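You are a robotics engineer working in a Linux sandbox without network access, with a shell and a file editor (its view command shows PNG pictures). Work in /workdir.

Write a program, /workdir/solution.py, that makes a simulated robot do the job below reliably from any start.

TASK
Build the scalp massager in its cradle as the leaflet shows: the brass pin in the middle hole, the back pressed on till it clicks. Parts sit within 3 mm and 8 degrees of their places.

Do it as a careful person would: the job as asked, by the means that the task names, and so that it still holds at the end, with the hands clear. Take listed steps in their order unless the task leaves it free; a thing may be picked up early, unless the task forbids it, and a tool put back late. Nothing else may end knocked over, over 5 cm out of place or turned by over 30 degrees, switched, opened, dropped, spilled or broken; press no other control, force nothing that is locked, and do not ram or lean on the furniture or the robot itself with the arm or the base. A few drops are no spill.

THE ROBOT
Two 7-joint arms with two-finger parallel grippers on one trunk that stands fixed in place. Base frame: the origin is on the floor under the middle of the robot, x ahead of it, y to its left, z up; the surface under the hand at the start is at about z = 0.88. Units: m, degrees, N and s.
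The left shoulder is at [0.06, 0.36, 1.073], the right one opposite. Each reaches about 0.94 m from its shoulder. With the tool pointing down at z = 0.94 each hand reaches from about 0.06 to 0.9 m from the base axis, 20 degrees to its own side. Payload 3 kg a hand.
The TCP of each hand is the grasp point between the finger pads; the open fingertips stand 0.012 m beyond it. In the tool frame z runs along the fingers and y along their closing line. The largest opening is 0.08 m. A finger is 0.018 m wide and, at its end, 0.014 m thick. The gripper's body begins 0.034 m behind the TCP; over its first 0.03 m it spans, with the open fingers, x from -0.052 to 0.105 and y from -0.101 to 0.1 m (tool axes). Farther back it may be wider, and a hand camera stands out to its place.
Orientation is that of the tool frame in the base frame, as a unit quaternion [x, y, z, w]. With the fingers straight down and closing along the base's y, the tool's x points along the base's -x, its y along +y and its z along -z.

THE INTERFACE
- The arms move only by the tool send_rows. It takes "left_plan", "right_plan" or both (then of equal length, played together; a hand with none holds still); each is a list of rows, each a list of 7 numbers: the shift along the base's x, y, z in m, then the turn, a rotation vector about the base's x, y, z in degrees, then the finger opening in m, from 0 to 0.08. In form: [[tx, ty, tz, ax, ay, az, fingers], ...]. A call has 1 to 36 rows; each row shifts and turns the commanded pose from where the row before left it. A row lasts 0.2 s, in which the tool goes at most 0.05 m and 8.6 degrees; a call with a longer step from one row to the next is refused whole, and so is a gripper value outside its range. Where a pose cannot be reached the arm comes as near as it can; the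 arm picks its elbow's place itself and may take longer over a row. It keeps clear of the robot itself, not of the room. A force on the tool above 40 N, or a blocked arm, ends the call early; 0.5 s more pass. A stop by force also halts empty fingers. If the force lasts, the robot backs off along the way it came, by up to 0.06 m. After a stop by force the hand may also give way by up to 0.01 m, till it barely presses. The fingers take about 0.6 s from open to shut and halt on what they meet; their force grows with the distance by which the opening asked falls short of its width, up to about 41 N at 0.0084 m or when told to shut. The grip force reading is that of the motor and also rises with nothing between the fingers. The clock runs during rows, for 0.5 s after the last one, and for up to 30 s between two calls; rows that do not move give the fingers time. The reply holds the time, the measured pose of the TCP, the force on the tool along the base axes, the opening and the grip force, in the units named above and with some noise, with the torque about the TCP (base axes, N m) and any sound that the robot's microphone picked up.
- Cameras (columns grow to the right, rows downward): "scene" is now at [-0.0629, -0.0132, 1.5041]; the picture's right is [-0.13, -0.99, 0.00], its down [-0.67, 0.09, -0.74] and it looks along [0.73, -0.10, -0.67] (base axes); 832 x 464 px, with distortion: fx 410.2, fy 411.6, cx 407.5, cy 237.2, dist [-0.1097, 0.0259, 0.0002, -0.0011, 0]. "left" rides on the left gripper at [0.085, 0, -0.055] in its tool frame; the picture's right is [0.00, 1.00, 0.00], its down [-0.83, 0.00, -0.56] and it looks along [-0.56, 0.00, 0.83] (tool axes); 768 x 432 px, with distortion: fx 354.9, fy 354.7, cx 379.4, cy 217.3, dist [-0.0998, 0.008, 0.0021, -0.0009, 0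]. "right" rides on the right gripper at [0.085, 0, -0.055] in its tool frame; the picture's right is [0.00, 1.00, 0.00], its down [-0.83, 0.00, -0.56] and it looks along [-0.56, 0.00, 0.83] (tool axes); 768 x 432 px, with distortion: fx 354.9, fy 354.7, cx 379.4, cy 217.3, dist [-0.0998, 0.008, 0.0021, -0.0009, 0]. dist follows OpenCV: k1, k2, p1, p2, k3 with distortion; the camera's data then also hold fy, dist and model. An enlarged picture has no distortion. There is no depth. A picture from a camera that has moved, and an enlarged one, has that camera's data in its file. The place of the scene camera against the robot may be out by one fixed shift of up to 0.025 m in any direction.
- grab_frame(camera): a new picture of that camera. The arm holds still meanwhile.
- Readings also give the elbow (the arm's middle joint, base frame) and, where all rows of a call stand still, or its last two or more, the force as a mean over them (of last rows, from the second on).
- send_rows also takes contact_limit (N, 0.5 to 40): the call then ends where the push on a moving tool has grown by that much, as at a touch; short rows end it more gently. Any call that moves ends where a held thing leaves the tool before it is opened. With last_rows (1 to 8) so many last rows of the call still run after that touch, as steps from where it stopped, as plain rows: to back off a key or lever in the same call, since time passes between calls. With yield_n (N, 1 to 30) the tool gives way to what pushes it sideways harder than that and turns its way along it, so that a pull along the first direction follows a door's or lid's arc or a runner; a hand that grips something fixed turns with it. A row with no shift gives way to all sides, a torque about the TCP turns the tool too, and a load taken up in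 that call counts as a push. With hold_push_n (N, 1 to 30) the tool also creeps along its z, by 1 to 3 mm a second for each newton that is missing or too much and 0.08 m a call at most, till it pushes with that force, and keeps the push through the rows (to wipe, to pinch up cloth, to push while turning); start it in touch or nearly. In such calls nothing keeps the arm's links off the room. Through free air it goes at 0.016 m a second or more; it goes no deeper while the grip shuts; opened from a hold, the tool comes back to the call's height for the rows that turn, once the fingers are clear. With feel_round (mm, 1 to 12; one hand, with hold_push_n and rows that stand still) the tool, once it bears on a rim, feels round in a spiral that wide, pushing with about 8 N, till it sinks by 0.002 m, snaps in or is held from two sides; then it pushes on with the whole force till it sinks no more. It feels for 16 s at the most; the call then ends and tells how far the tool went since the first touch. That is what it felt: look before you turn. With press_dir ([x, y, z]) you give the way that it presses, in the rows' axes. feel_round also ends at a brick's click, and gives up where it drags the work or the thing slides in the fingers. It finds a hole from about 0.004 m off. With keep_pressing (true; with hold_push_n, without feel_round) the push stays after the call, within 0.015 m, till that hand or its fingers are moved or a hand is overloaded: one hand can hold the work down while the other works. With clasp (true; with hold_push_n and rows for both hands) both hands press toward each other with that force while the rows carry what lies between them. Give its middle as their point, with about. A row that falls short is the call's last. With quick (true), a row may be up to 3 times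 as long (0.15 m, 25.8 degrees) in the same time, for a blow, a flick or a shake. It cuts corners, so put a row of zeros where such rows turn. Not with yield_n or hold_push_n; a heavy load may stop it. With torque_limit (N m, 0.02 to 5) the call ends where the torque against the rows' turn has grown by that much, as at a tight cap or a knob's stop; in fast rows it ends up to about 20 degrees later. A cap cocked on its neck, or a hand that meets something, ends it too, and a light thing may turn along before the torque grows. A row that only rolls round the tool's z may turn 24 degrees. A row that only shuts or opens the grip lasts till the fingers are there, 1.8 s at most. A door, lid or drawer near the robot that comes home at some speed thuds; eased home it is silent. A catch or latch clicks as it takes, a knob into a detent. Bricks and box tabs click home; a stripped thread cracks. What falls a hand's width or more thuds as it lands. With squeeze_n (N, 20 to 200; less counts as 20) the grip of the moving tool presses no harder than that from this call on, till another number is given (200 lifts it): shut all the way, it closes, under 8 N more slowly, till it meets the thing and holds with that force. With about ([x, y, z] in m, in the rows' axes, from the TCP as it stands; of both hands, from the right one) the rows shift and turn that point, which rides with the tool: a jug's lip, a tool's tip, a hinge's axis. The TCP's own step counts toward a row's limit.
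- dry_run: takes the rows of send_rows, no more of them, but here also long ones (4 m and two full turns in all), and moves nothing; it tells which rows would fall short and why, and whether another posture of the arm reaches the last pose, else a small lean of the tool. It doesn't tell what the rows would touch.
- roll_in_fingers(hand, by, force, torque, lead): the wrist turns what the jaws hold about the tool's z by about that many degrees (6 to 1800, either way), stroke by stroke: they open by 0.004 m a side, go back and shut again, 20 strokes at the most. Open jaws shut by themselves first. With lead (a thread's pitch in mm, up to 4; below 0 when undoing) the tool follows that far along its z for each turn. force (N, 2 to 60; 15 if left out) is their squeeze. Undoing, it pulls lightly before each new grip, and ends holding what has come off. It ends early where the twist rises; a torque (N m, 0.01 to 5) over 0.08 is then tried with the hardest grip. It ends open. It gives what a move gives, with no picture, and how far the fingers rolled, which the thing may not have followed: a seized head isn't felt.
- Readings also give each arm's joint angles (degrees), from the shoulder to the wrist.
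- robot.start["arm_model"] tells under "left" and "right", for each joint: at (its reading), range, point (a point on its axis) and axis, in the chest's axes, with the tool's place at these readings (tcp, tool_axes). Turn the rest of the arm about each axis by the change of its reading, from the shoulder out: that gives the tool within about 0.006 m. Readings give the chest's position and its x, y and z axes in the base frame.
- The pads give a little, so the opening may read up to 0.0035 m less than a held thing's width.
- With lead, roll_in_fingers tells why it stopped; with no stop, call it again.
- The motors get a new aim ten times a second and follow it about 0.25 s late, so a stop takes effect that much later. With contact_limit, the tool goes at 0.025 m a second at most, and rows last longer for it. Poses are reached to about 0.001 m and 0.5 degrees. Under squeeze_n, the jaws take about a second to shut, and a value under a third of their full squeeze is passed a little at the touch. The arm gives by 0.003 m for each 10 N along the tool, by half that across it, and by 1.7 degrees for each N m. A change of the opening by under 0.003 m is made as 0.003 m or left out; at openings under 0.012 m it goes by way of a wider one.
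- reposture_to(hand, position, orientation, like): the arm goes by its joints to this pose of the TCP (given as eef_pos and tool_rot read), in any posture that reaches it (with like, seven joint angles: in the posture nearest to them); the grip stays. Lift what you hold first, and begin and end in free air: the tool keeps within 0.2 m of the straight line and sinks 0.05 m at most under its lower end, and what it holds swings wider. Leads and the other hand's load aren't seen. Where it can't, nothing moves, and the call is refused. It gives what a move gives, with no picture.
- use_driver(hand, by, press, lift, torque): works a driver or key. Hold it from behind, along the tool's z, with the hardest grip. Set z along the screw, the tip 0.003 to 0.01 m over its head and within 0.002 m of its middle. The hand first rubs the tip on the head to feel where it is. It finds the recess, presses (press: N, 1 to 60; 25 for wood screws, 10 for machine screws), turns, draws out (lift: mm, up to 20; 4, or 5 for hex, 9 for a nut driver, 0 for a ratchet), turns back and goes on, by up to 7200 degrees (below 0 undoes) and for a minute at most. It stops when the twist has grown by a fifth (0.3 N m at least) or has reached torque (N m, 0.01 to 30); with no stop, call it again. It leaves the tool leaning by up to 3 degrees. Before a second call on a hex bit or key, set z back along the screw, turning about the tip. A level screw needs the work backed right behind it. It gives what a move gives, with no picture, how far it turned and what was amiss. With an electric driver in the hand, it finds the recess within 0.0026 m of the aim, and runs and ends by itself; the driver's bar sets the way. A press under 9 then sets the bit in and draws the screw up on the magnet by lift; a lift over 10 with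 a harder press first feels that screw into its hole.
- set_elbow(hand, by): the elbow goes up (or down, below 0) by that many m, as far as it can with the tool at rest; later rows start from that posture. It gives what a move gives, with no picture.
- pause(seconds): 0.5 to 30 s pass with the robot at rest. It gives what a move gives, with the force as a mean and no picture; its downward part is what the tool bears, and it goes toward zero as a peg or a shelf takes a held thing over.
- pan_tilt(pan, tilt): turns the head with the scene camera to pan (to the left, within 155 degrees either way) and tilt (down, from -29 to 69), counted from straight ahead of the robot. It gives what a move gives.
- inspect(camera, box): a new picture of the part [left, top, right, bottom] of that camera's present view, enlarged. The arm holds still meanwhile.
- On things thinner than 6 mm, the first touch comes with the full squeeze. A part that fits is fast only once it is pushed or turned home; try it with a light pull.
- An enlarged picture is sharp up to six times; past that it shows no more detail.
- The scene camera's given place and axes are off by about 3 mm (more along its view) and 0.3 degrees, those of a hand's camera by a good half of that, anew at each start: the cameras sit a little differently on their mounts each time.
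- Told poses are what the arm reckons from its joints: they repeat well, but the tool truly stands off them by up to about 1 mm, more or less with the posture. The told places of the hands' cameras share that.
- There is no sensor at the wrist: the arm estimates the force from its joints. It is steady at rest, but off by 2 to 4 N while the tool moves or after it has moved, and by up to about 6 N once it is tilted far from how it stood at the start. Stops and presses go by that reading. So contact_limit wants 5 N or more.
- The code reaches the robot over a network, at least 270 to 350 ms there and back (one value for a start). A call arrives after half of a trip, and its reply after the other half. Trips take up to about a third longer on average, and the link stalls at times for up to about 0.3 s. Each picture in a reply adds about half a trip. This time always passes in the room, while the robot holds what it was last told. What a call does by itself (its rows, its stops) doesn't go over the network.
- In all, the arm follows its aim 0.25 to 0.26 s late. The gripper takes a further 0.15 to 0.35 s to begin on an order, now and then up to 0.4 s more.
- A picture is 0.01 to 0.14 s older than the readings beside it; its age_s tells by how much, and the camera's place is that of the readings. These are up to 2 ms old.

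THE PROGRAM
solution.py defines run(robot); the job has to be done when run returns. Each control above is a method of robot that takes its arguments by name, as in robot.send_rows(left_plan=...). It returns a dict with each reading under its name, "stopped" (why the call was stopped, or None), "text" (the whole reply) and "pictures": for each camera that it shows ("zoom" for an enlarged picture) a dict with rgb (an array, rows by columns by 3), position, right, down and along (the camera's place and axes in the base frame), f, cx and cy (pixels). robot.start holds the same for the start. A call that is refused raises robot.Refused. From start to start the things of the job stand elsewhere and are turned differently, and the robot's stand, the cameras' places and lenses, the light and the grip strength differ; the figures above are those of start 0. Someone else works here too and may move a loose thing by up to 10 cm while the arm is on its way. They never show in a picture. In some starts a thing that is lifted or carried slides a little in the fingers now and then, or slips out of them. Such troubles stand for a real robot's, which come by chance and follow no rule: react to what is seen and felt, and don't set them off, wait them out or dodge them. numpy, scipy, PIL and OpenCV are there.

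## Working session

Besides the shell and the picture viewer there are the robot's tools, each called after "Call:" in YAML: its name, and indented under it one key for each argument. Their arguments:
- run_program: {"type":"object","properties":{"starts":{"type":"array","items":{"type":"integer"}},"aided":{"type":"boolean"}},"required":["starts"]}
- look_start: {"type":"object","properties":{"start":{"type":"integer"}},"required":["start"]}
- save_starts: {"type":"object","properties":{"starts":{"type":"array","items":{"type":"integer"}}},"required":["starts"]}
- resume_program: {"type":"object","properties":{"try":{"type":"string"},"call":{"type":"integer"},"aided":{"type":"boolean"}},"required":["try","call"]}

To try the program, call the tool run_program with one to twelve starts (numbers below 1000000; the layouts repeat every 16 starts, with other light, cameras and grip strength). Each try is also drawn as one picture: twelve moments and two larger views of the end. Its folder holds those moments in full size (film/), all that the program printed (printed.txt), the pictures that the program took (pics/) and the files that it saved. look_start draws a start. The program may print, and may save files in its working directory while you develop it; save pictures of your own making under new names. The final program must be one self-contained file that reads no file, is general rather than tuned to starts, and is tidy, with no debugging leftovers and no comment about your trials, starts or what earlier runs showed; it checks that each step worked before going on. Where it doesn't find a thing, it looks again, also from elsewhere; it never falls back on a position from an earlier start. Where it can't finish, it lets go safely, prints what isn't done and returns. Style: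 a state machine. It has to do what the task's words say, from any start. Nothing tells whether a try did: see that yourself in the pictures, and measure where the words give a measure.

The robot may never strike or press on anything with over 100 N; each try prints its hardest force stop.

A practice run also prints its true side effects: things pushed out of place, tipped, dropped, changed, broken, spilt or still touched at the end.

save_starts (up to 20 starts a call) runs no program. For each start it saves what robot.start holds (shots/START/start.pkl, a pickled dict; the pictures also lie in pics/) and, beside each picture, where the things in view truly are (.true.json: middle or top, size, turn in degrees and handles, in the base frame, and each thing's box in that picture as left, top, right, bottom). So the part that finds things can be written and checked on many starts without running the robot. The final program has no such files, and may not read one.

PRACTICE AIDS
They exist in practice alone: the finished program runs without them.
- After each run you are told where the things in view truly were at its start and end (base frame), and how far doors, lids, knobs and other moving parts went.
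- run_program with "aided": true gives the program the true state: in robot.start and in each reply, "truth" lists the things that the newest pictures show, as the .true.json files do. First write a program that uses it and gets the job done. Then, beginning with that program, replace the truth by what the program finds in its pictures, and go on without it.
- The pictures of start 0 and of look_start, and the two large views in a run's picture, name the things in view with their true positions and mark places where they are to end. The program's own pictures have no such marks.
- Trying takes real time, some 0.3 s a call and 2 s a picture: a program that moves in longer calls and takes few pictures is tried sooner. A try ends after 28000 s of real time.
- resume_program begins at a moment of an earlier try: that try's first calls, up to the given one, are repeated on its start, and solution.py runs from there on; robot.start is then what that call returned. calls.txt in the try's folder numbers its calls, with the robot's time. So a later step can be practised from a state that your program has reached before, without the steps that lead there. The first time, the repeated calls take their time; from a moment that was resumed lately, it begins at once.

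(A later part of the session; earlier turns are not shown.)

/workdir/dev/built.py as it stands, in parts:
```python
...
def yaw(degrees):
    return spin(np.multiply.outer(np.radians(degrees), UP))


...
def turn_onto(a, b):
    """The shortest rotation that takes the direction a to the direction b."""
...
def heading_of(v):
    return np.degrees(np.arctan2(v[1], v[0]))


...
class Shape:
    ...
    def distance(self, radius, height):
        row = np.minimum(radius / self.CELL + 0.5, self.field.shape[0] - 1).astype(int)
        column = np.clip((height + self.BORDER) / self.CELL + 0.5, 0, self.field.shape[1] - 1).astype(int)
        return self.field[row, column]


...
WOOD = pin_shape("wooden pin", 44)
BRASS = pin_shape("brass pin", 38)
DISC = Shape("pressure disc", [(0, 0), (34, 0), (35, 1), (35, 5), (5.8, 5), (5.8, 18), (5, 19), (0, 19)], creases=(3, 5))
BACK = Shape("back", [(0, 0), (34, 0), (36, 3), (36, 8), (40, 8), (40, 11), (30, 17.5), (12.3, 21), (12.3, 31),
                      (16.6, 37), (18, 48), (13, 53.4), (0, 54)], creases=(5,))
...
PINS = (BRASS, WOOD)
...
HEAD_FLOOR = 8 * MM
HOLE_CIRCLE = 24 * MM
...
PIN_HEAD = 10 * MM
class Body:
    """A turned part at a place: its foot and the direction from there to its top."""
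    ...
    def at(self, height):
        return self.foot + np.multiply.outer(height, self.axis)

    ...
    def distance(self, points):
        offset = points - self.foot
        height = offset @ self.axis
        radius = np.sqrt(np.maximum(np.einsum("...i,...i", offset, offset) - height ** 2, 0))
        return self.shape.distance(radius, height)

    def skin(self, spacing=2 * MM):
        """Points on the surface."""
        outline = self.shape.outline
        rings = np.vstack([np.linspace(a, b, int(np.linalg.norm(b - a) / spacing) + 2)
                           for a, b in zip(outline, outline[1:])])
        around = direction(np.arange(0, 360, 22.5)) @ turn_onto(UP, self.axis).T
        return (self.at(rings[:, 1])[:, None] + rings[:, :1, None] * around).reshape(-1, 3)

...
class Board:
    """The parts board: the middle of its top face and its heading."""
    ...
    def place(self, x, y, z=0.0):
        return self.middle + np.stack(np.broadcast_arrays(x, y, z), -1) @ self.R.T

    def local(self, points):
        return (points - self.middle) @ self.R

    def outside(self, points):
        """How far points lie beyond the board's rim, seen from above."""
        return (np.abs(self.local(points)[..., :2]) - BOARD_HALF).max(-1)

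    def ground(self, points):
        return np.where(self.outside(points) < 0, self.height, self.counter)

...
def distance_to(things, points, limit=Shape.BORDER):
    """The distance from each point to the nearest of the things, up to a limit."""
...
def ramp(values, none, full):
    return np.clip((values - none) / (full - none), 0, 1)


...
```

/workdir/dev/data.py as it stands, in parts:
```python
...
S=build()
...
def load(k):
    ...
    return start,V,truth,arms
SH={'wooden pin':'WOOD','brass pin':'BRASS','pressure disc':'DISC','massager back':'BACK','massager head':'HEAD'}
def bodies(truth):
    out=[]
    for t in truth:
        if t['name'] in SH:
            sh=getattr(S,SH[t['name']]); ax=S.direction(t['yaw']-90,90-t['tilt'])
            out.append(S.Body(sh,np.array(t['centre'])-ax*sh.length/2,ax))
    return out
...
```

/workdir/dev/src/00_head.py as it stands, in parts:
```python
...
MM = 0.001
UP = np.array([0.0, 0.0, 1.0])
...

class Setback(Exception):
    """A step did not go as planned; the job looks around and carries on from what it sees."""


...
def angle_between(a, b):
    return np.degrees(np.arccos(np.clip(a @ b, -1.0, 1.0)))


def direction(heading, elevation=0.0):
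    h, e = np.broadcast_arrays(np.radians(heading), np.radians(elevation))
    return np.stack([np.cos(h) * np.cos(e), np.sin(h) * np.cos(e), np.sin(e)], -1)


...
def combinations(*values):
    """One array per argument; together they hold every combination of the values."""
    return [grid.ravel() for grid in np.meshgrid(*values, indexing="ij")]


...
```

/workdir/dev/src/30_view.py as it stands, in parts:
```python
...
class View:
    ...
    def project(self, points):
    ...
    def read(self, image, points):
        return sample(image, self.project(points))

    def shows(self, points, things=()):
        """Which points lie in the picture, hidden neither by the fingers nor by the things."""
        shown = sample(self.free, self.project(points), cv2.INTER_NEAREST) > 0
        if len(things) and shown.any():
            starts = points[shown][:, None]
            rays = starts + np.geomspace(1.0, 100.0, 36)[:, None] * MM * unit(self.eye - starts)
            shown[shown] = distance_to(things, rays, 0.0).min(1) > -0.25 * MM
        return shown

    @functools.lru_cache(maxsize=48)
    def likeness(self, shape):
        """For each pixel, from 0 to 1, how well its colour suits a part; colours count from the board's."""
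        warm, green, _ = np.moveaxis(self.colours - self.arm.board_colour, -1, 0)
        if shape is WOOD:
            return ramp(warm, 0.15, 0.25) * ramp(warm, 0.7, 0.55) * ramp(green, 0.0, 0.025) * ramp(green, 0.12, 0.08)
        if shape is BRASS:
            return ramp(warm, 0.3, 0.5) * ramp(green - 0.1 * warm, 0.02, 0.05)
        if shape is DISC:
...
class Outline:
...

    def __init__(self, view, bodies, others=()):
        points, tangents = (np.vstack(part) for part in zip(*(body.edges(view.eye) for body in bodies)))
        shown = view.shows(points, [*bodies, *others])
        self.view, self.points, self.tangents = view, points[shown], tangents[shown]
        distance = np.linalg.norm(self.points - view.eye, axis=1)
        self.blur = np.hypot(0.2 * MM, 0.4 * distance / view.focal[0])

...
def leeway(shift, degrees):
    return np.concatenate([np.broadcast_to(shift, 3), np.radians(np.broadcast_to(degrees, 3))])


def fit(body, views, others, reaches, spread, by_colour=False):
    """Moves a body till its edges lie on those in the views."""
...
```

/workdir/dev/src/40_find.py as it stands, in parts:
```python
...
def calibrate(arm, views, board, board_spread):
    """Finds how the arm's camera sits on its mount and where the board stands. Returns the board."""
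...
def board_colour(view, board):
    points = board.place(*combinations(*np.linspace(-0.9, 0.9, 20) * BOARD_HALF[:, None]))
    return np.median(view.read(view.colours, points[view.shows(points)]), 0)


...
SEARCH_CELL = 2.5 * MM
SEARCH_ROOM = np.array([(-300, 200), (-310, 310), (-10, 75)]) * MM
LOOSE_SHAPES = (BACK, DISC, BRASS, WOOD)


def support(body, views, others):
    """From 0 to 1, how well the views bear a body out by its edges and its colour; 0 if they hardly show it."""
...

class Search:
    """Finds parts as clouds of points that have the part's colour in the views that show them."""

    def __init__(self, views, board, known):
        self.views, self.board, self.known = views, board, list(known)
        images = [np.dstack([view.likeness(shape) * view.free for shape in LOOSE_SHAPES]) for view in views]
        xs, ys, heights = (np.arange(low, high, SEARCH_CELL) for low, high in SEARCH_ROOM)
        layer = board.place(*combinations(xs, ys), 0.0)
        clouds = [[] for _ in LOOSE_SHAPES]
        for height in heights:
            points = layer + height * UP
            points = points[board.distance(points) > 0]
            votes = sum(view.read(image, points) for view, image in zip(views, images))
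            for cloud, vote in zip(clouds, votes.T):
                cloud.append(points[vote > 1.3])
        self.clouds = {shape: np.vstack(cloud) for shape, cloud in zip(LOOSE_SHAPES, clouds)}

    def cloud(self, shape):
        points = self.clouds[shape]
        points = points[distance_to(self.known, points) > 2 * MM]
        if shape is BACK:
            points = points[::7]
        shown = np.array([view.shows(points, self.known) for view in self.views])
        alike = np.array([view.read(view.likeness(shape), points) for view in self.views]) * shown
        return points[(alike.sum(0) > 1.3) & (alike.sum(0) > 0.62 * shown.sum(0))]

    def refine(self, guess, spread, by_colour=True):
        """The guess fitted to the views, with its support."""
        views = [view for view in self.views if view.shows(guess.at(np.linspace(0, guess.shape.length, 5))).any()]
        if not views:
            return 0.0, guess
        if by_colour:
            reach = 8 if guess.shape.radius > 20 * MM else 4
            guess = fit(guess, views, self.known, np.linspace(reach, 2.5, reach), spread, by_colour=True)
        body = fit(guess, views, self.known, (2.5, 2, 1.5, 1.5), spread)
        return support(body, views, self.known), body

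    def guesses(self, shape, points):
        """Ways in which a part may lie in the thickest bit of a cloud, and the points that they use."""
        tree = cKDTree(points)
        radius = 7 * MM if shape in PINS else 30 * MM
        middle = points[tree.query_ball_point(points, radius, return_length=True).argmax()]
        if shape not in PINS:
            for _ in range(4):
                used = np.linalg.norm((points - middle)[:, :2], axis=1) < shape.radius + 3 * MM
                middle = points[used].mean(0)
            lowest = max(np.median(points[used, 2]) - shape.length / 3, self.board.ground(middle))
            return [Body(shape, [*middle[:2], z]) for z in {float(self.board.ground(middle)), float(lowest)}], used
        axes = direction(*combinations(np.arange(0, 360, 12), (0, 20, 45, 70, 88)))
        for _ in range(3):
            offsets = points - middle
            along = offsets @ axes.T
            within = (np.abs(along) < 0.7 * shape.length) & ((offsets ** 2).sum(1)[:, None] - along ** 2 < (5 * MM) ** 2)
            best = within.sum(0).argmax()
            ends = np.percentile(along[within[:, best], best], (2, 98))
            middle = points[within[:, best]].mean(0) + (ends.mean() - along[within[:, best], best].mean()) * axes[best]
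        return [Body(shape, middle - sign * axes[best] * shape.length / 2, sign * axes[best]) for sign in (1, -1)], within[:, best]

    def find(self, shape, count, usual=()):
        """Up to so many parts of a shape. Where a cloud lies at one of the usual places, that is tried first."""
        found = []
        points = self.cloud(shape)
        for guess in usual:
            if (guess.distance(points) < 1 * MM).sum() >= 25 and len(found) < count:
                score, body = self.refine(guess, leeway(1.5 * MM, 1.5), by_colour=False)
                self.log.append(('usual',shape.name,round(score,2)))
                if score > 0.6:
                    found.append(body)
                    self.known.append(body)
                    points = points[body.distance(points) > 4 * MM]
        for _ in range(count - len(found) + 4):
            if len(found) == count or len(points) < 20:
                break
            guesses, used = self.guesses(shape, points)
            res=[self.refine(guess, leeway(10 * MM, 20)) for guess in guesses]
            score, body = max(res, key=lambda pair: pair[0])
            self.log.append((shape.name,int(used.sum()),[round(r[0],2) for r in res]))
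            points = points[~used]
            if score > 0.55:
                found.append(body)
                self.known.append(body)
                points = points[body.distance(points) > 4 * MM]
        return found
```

View /workdir/dev/a.png

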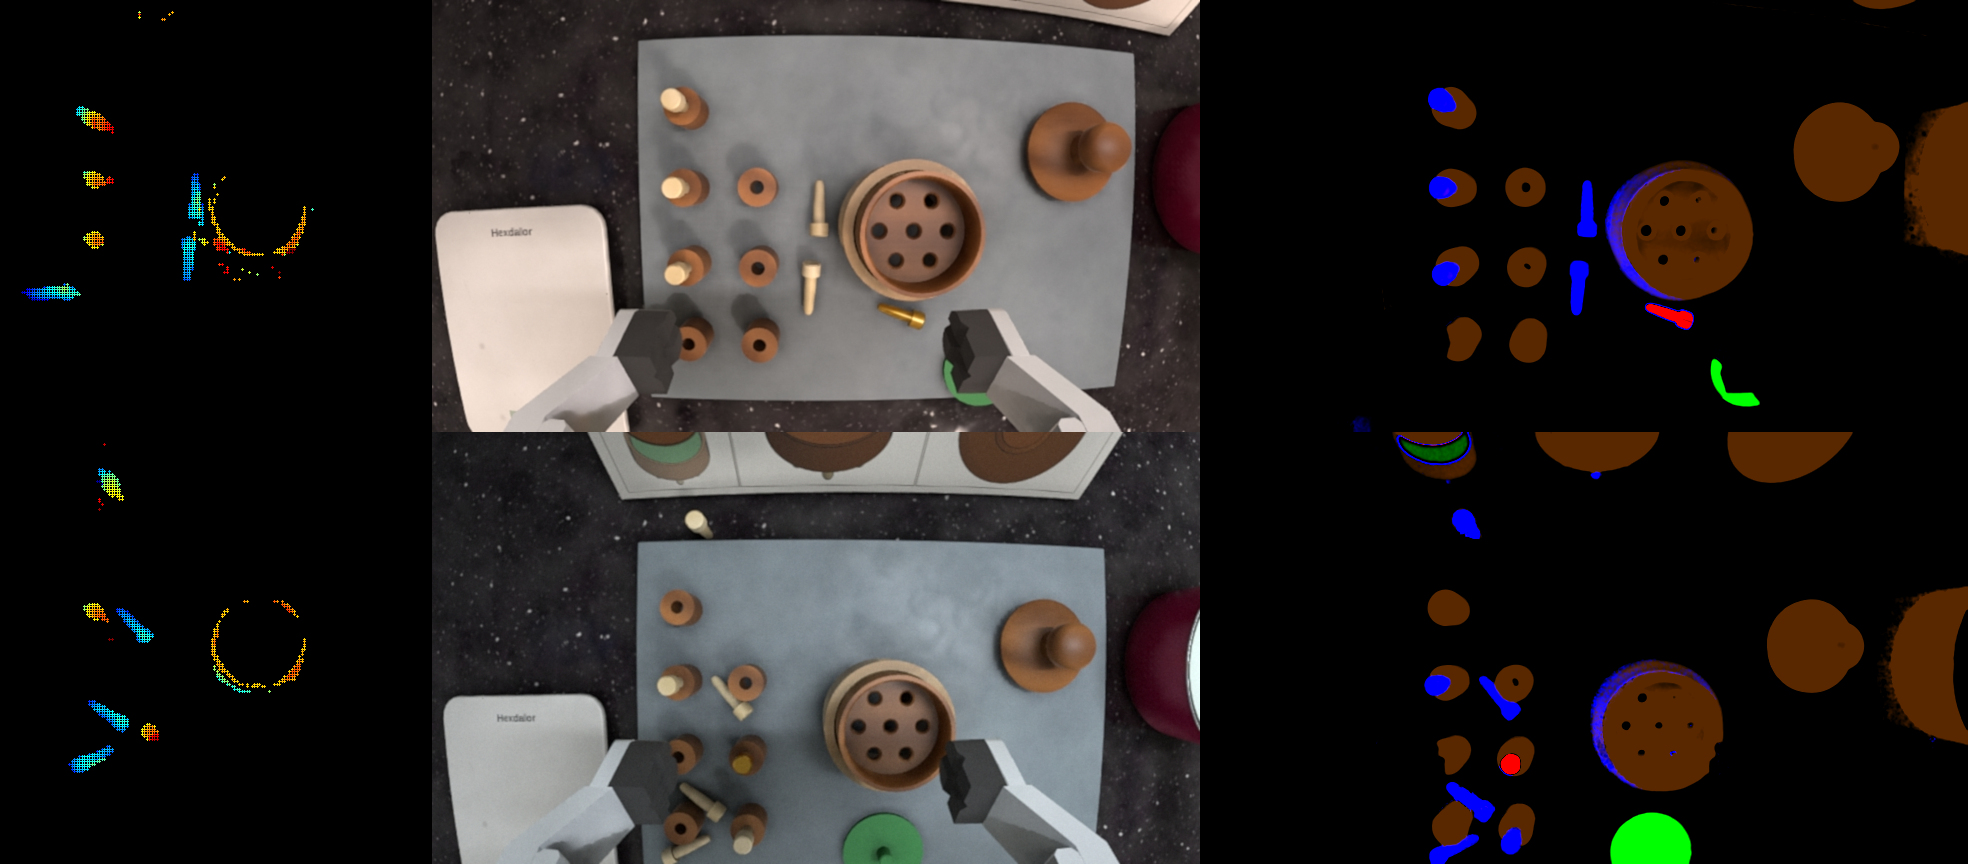

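```bash
cd /workdir/dev && python3 - <<'EOF'
s=open('src/40_find.py').read()
s=s[:s.index('class Search:')]
s+='''class Search:
    """Finds parts as clouds of points that have the part's colour in the views that show them."""

    def __init__(self, views, board, head):
        self.views, self.board, self.known = views, board, [*board.landmarks, head]
        self.unexplained = [view.free & ~(view.cover(board.cradle) & ~view.cover(head, 0)) for view in views]
        images = [np.dstack([view.likeness(shape) * mask for shape in LOOSE_SHAPES])
                  for view, mask in zip(views, self.unexplained)]
        xs, ys, heights = (np.arange(low, high, SEARCH_CELL) for low, high in SEARCH_ROOM)
        layer = board.place(*combinations(xs, ys), 0.0)
        clouds = [[] for _ in LOOSE_SHAPES]
        for height in heights:
            points = layer + height * UP
            points = points[board.distance(points) > 0]
            votes = sum(view.read(image, points) for view, image in zip(views, images))
            for cloud, vote in zip(clouds, votes.T):
                cloud.append(points[vote > 1.3])
        self.clouds = {shape: np.vstack(cloud) for shape, cloud in zip(LOOSE_SHAPES, clouds)}

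    def cloud(self, shape):
        points = self.clouds[shape][::7 if shape is BACK else 1]
        points = points[distance_to(self.known, points) > 2 * MM]
        shown = np.array([view.shows(points, self.known) & (view.read(mask, points) > 0)
                          for view, mask in zip(self.views, self.unexplained)])
        alike = np.array([view.read(view.likeness(shape), points) for view in self.views]) * shown
        return points[(alike.sum(0) > 1.3) & (alike.sum(0) > 0.62 * shown.sum(0))]

    def guesses(self, shape, points):
        """Ways in which a part may lie in the thickest bit of a cloud, and the points that they use."""
        crowding = cKDTree(points).query_ball_point(points, min(shape.radius, 30 * MM), return_length=True)
        middle = points[crowding.argmax()]
        if shape not in PINS:
            for _ in range(4):
                used = np.linalg.norm((points - middle)[:, :2], axis=1) < shape.radius + 3 * MM
                middle = points[used].mean(0)
            heights = self.board.ground(middle), middle[2] - shape.length / 4
            return [Body(shape, [*middle[:2], height]) for height in heights], used
        axes = direction(*combinations(np.arange(0, 360, 12), (0, 20, 45, 70, 88)))
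        for _ in range(3):
            along = (points - middle) @ axes.T
            across = ((points - middle) ** 2).sum(1)[:, None] - along ** 2
            within = (np.abs(along) < 0.7 * shape.length) & (across < (5 * MM) ** 2)
            best = within.sum(0).argmax()
            axis, used, along = axes[best], within[:, best], along[within[:, best], best]
            middle = points[used].mean(0) + (np.percentile(along, (2, 98)).mean() - along.mean()) * axis
        ways = [(middle, axis)]
        if axis[2] > 0.3:
            ways.append((np.append(middle[:2], self.board.ground(middle) + shape.length / 2), UP))
        return [Body(shape, at - sign * way * shape.length / 2, sign * way) for at, way in ways for sign in (1, -1)], used

    def refine(self, guess, spread, roughly):
        """The guess fitted to the views, after its support."""
        if roughly:
            reach = 4 if guess.shape in PINS else 8
            guess = fit(guess, self.views, self.known, np.linspace(reach, 2.5, reach), spread, by_colour=True)
        body = fit(guess, self.views, self.known, (2.5, 2, 1.5, 1.5), spread)
        return support(body, self.views, self.known), body

    def accept(self, body):
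        self.known.append(body)
        if body.shape in PINS:
            self.unexplained = [mask & ~view.cover(body) for view, mask in zip(self.views, self.unexplained)]

    def find(self, shape, count, usual=()):
        """Up to so many parts of a shape. Where the cloud lies at one of the usual places, that is tried first."""
        first = len(self.known)
        points = self.cloud(shape)
        for guess in usual:
            if (guess.distance(points) < 1 * MM).sum() >= 12 and len(self.known) < first + count:
                score, body = self.refine(guess, leeway(1.5 * MM, 1.5), roughly=False)
                LOG(shape.name, 'usual', round(score, 2))
                if score > BORNE_OUT:
                    self.accept(body)
        tried = np.full((1, 3), np.inf)
        for _ in range(count + 4):
            points = self.cloud(shape)
            points = points[~(cdist(points, tried) < SEARCH_CELL).any(1)]
            if len(self.known) == first + count or len(points) < 20:
                break
            guesses, used = self.guesses(shape, points)
            results = [self.refine(guess, leeway(10 * MM, 20), roughly=True) for guess in guesses]
            score, body = max(results, key=lambda result: result[0])
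            LOG(shape.name, int(used.sum()), [round(float(r[0]), 2) for r in results])
            tried = np.vstack([tried, points[used]])
            if score > BORNE_OUT:
                self.accept(body)
        return self.known[first:]
'''
s=s.replace('LOOSE_SHAPES = (BACK, DISC, BRASS, WOOD)\n','LOOSE_SHAPES = (BACK, DISC, BRASS, WOOD)\nBORNE_OUT = 0.55\n')
s=s.replace("points = points[~(cdist(points, tried) < SEARCH_CELL).any(1)]","points = points[cKDTree(tried).query(points)[0] > SEARCH_CELL]").replace("np.full((1, 3), np.inf)","np.zeros((1, 3))")
open('src/40_find.py','w').write(s)
s=open('src/30_view.py').read()
s=s.replace('''    @functools.lru_cache(maxsize=48)''','''    def cover(self, body, margin=1):
        """A mask of the pixels within the body's hull."""
        mask = np.zeros_like(self.free)
        hull = cv2.convexHull(np.rint(self.project(body.skin(10 * MM))).astype(np.int32))
        return cv2.dilate(cv2.fillConvexPoly(mask, hull, 1), np.ones((2 * margin + 1,) * 2))

    @functools.lru_cache(maxsize=48)''')
s=s.replace('''    def __init__(self, view, bodies, others=()):
        points, tangents''','''    def __init__(self, view, bodies, others=()):
        points, tangents''')
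open('src/30_view.py','w').write(s)
s=open('src/00_head.py').read()
s=s.replace('''class Setback(Exception):''','''def LOG(*words):
    print(*words)


class Setback(Exception):''')
open('src/00_head.py','w').write(s)
EOF
cat > t7.py <<'EOF'
from data import *
import time
np.set_printoptions(precision=1,suppress=True,linewidth=150)
z=S.COUNTER_HEIGHT+S.BOARD_THICKNESS
log=[]; S.LOG=lambda *a: log.append(' '.join(str(x) for x in (a[0][:2],)+a[1:]).replace('usual ',''))
for k in map(int,sys.argv[1:]):
    start,V,truth,arms=load(k); T=bodies(truth)
    c=np.array([t_ for t_ in truth if t_['name']=='massager head'][0]['centre']); c[2]=z
    t=time.time()
    b=S.calibrate(arms['left'],V['left'],S.Board(c,0),S.leeway([.01,.01,.001],[1e-3,1e-3,3]))
    arms['left'].board_colour=np.mean([S.board_colour(v,b) for v in V['left']],0)
    vs=V['left']
    head=S.fit(S.Body(S.HEAD,b.middle+S.HEAD_LIFT*S.UP),vs,b.landmarks,(3,2,1.5),S.leeway(0.002,1))
    s=S.Search(vs,b,head); log.clear(); t1=time.time()-t
    F=[head]+s.find(S.BACK,1)+s.find(S.DISC,1)
    for sh,n in ((S.BRASS,1),(S.WOOD,6)): F+=s.find(sh,n,[S.Body(sh,x.foot) for x in b.stands])
    print(k,'time %.1f %.1f'%(t1,time.time()-t),len(F),'; '.join(log))
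    for f in F:
        tr=min([x for x in T if x.shape is f.shape],key=lambda x:np.linalg.norm(x.middle-f.middle))
        e=(f.middle-tr.middle-(b.middle-c))*1e3; a=S.angle_between(f.axis,tr.axis)
        if np.abs(e).max()>1.2 or a>4: print('    ',f.shape.name,(tr.middle-c)*1e3,e,round(a,1),'tilt',round(S.angle_between(f.axis,S.UP)))
EOF
python3 t7.py 0 1 2 3 4 5 6 7 8 9
```

```text
0 time 1.2 4.3 10 ba 2379 [0.78, 0.78]; pr 13077 [0.87, 0.87]; br 0.77; wo 0.75; wo 0.72; wo 0.92; wo 0.89; wo 0.94; wo 190 [0.39, 0.83]
     pressure disc [-160.  -31.    7.] [ 0.4 -0.3 -0.1] 30.7 tilt 17
1 time 1.0 4.6 10 ba 2436 [0.71, 0.71]; pr 8482 [0.87, 0.87]; br 145 [0.3, 0.42, 0.16, 0.18]; br 95 [0.8, 0.42, 0.03, 0.02]; wo 0.88; wo 0.86; wo 0.89; wo 232 [0.91, 0.46, 0.0, 0.07]; wo 203 [0.35, 0.22]; wo 193 [0.73, 0.51, 0.07, 0.1]; wo 67 [0.16, 0.14]; wo 67 [0.8, 0.4]
2 time 1.1 4.1 10 ba 2377 [0.69, 0.68]; pr 6654 [0.79, 0.79]; br 0.66; wo 0.84; wo 0.85; wo 0.81; wo 0.84; wo 0.87; wo 199 [0.87, 0.34]
3 time 1.1 5.3 10 ba 2270 [0.75, 0.75]; pr 10713 [0.84, 0.84]; br 155 [0.85, 0.37]; wo 0.88; wo 0.9; wo 0.88; wo 194 [0.38, 0.89]; wo 194 [0.84, 0.44]; wo 182 [0.88, 0.47, 0.17, 0.18]
     pressure disc [-165. -105.    6.] [-0.  -0.1  0. ] 26.3 tilt 15
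4 time 1.0 3.8 10 ba 2408 [0.72, 0.72]; pr 7887 [0.84, 0.89]; br 161 [0.43, 0.65]; wo 0.88; wo 0.91; wo 0.89; wo 0.87; wo 213 [0.9, 0.54]; wo 254 [0.84, 0.52, 0.0, 0.04]
     brass pin [-169. -122.   -6.] [-0.3  0.5 -0.2] 23.9 tilt 84
     wooden pin [-112.  226.   -7.] [ 0.4 -0.6  0.2] 153.0 tilt 84
5 time 1.1 4.4 10 ba 2344 [0.74, 0.74]; pr 9906 [0.87, 0.87]; br 0.77; wo 0.93; wo 0.9; wo 0.9; wo 0.9; wo 0.92; wo 198 [0.84, 0.45, 0.02, 0.15]
6 time 1.1 4.6 10 ba 2360 [0.69, 0.69]; pr 7486 [0.88, 0.88]; br 157 [0.38, 0.83]; wo 0.88; wo 0.85; wo 0.86; wo 0.88; wo 212 [0.86, 0.49, 0.0, 0.02]; wo 200 [0.31, 0.79]
     brass pin [-37.  81.   6.] [ 0.1  0.2 -1.4] 2.7 tilt 81
7 time 1.1 5.5 10 ba 2395 [0.68, 0.68]; pr 12321 [0.85, 0.85]; br 0.68; wo 0.9; wo 0.85; wo 200 [0.83, 0.46]; wo 186 [0.48, 0.83]; wo 189 [0.82, 0.49, 0.0, 0.0]; wo 242 [0.46, 0.36, 0.88, 0.43]
8 time 1.1 4.3 10 ba 2218 [0.73, 0.73]; pr 7639 [0.87, 0.87]; br 0.75; wo 0.88; wo 0.88; wo 0.91; wo 202 [0.88, 0.4]; wo 198 [0.41, 0.85]; wo 190 [0.45, 0.84]
     wooden pin [-80.  71.   5.] [-0.  -0.5  0.2] 22.9 tilt 83
9 time 1.0 4.7 10 ba 2321 [0.76, 0.76]; pr 8585 [0.84, 0.91]; br 0.74; wo 0.88; wo 0.89; wo 209 [0.88, 0.4, 0.04, 0.14]; wo 190 [0.84, 0.36]; wo 203 [0.86, 0.42]; wo 207 [0.82, 0.41]
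```

```bash
cd /workdir/dev && python3 - <<'EOF'
s=open('src/40_find.py').read()
s=s.replace('''        ways = [(middle, axis)]
        if axis[2] > 0.3:
            ways.append((np.append(middle[:2], self.board.ground(middle) + shape.length / 2), UP))
''','''        ways = [(middle, axis)]
        if axis[2] > 0.3:
            ground = np.append(middle[:2], self.board.ground(middle))
            ways += [(ground + shape.length / 2 * UP, UP), (ground + 5 * MM * UP, direction(heading_of(axis)))]
''')
s+='''

def hole_places(head, heading):
    """The mouths of the holes in the head's floor: the middle one, then the ring."""
    ring = direction(heading + np.arange(0, 360, 60)) @ turn_onto(UP, head.axis).T
    return head.at(HEAD_FLOOR) + HOLE_CIRCLE * np.vstack([np.zeros(3), ring])


def hole_heading(head, views, headings):
    """The heading of the ring of holes, from the dark holes and the pale heads of the pins in them."""
    holes = np.array([hole_places(head, heading)[1:] for heading in headings])[:, :, None]
    circle = direction(np.arange(0, 360, 20))
    contrasts = []
    for height, inner, outer in ((-1.2 * MM, 3.4 * MM, 7.0 * MM), (PIN_HEAD, 5.2 * MM, 8.5 * MM)):
        sums = np.zeros((2, 2, len(headings), 6))
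        for view in views:
            floor = np.median(view.read(view.colours, holes + 9 * MM * circle)[..., 2])
            image = view.likeness(WOOD) if height > 0 else ramp(view.colours[..., 2], floor - 0.1, floor - 0.7)
            for total, radius in zip(sums, (inner, outer)):
                points = holes + height * head.axis + radius * circle
                shown = view.shows(points + 1.5 * MM * head.axis, [head])
                total += [(view.read(image.astype(np.float32), points) * shown).sum(-1), shown.sum(-1)]
        means = sums[:, 0] / (sums[:, 1] + 3)
        contrasts.append(means[0] - means[1])
    score = ndimage.gaussian_filter1d(np.max(contrasts, 0).sum(1), 2.0, mode="nearest")
    return headings[score.argmax()]


class Clutter:
    """Whatever else is on the counter, as an outline seen from above that is taken to reach up to a height."""
    CELL = 2.5 * MM
    HALF = np.array([330, 440]) * MM

    def __init__(self, views, board, parts):
        self.board, self.height = board, board.counter + 24 * MM
        xs, ys = (np.arange(-half, half, self.CELL) for half in self.HALF)
        points = board.place(xs[:, None], ys, 0.0)
        beyond = board.outside(points)
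        seen, bare = np.zeros((2, *beyond.shape), bool)
        for view in views:
            shown, colours = view.shows(points), view.read(view.colours, points)
            beside = shown & (beyond > 10 * MM) & (beyond < 30 * MM)
            if beside.sum() > 300:
                warm, green, bright = np.moveaxis(colours - np.median(colours[beside], 0), -1, 0)
                bare |= shown & (np.abs(warm) < 0.2) & (np.abs(green) < 0.12) & (bright < 0.55)
                seen |= shown
        taken = seen & ~bare & (beyond > 3 * MM)
        for part in parts:
            if part.shape not in PINS:
                taken &= np.linalg.norm((points - part.foot)[..., :2], axis=-1) > part.shape.radius + 5 * MM
        self.taken = ndimage.binary_opening(taken, np.ones((8, 8)))
        self.field = (ndimage.distance_transform_edt(~self.taken) - ndimage.distance_transform_edt(self.taken)) * self.CELL
        self.field -= np.sign(self.field) * self.CELL / 2

    def bounds(self):
        return self.board.middle - 1.0, np.append(self.board.middle[:2] + 1.0, self.height)

    def beside(self, points):
        cells = np.rint((self.board.local(points)[..., :2] + self.HALF) / self.CELL).astype(int)
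        return self.field[tuple(np.moveaxis(np.clip(cells, 0, np.array(self.field.shape) - 1), -1, 0))]

    def distance(self, points):
        return np.maximum(self.beside(points), points[..., 2] - self.height)
'''
open('src/40_find.py','w').write(s)
EOF
cat > t9.py <<'EOF'
from data import *
import time
np.set_printoptions(precision=1,suppress=True,linewidth=150)
z=S.COUNTER_HEIGHT+S.BOARD_THICKNESS
S.LOG=lambda *a: None
ims=[]; keep={}
for k in map(int,sys.argv[1:]):
    start,V,truth,arms=load(k); T=bodies(truth)
    c=np.array([t_ for t_ in truth if t_['name']=='massager head'][0]['centre']); c[2]=z
    b=S.calibrate(arms['left'],V['left'],S.Board(c,0),S.leeway([.01,.01,.001],[1e-3,1e-3,3]))
    arms['left'].board_colour=np.mean([S.board_colour(v,b) for v in V['left']],0)
    vs=V['left']
    head=S.fit(S.Body(S.HEAD,b.middle+S.HEAD_LIFT*S.UP),vs,b.landmarks,(3,2,1.5),S.leeway(0.002,1))
    t=time.time(); hh=S.hole_heading(head,vs,np.arange(0,60,0.5)); t1=time.time()-t
    print(k,(head.foot-b.middle)*1e3,hh,[float(S.hole_heading(head,[v],np.arange(20,40,0.5))) for v in vs],round(t1,1))
    t=time.time(); cl=S.Clutter(vs,b,T)
    im=np.repeat((cl.taken*200).astype(np.uint8)[::-1,::-1,None],3,2).copy()
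    px=lambda p:(int((440-p[1])/2.5)-1,int((330-p[0])/2.5)-1)
    cv2.rectangle(im,px((150,210)),px((-150,-210)),(255,100,0),1)
    cv2.polylines(im,[np.array([px(np.array([-95,320])+S.yaw(2)[:2,:2]@q) for q in [(110,85),(110,-85),(-110,-85),(-110,85)]])],True,(0,0,255),1)
    ims.append(im)
while len(ims)%5: ims.append(ims[0]*0)
cv2.imwrite('a.png',np.vstack([np.hstack(ims[k:k+5]) for k in range(0,len(ims),5)]))
EOF
python3 t9.py 0 1 2 3 4 5 6 7 8 9
```

```text
0 [ 0.  -0.1 31.9] 30.0 [29.5, 30.0, 30.5, 30.0, 30.0] 1.1
1 [ 0.  -0.2 31.7] 30.0 [29.5, 30.0, 30.5, 30.0] 0.8
2 [ 0.  -0.1 31.7] 29.5 [29.0, 29.5, 30.5, 29.5, 30.0] 1.1
3 [ 0.  -0.1 31.8] 30.0 [29.5, 30.0, 30.5, 30.0, 30.0] 1.0
4 [ 0.  -0.2 31.7] 30.0 [29.5, 30.0, 30.0, 30.0] 0.8
5 [-0.  -0.2 31.9] 30.0 [29.5, 30.0, 30.0, 30.0, 30.0] 1.1
6 [-0.  -0.1 31.6] 30.0 [29.5, 30.0, 30.5, 30.0, 30.5] 1.0
7 [ 0.  -0.1 31.6] 30.0 [29.5, 30.0, 30.5, 30.0, 30.0] 1.0
8 [ 0.  -0.1 31.8] 30.0 [29.5, 30.0, 30.5, 30.0, 30.5] 1.0
9 [-0.  -0.2 31.9] 30.0 [30.0, 30.0, 30.5, 30.0, 30.0] 1.0
```

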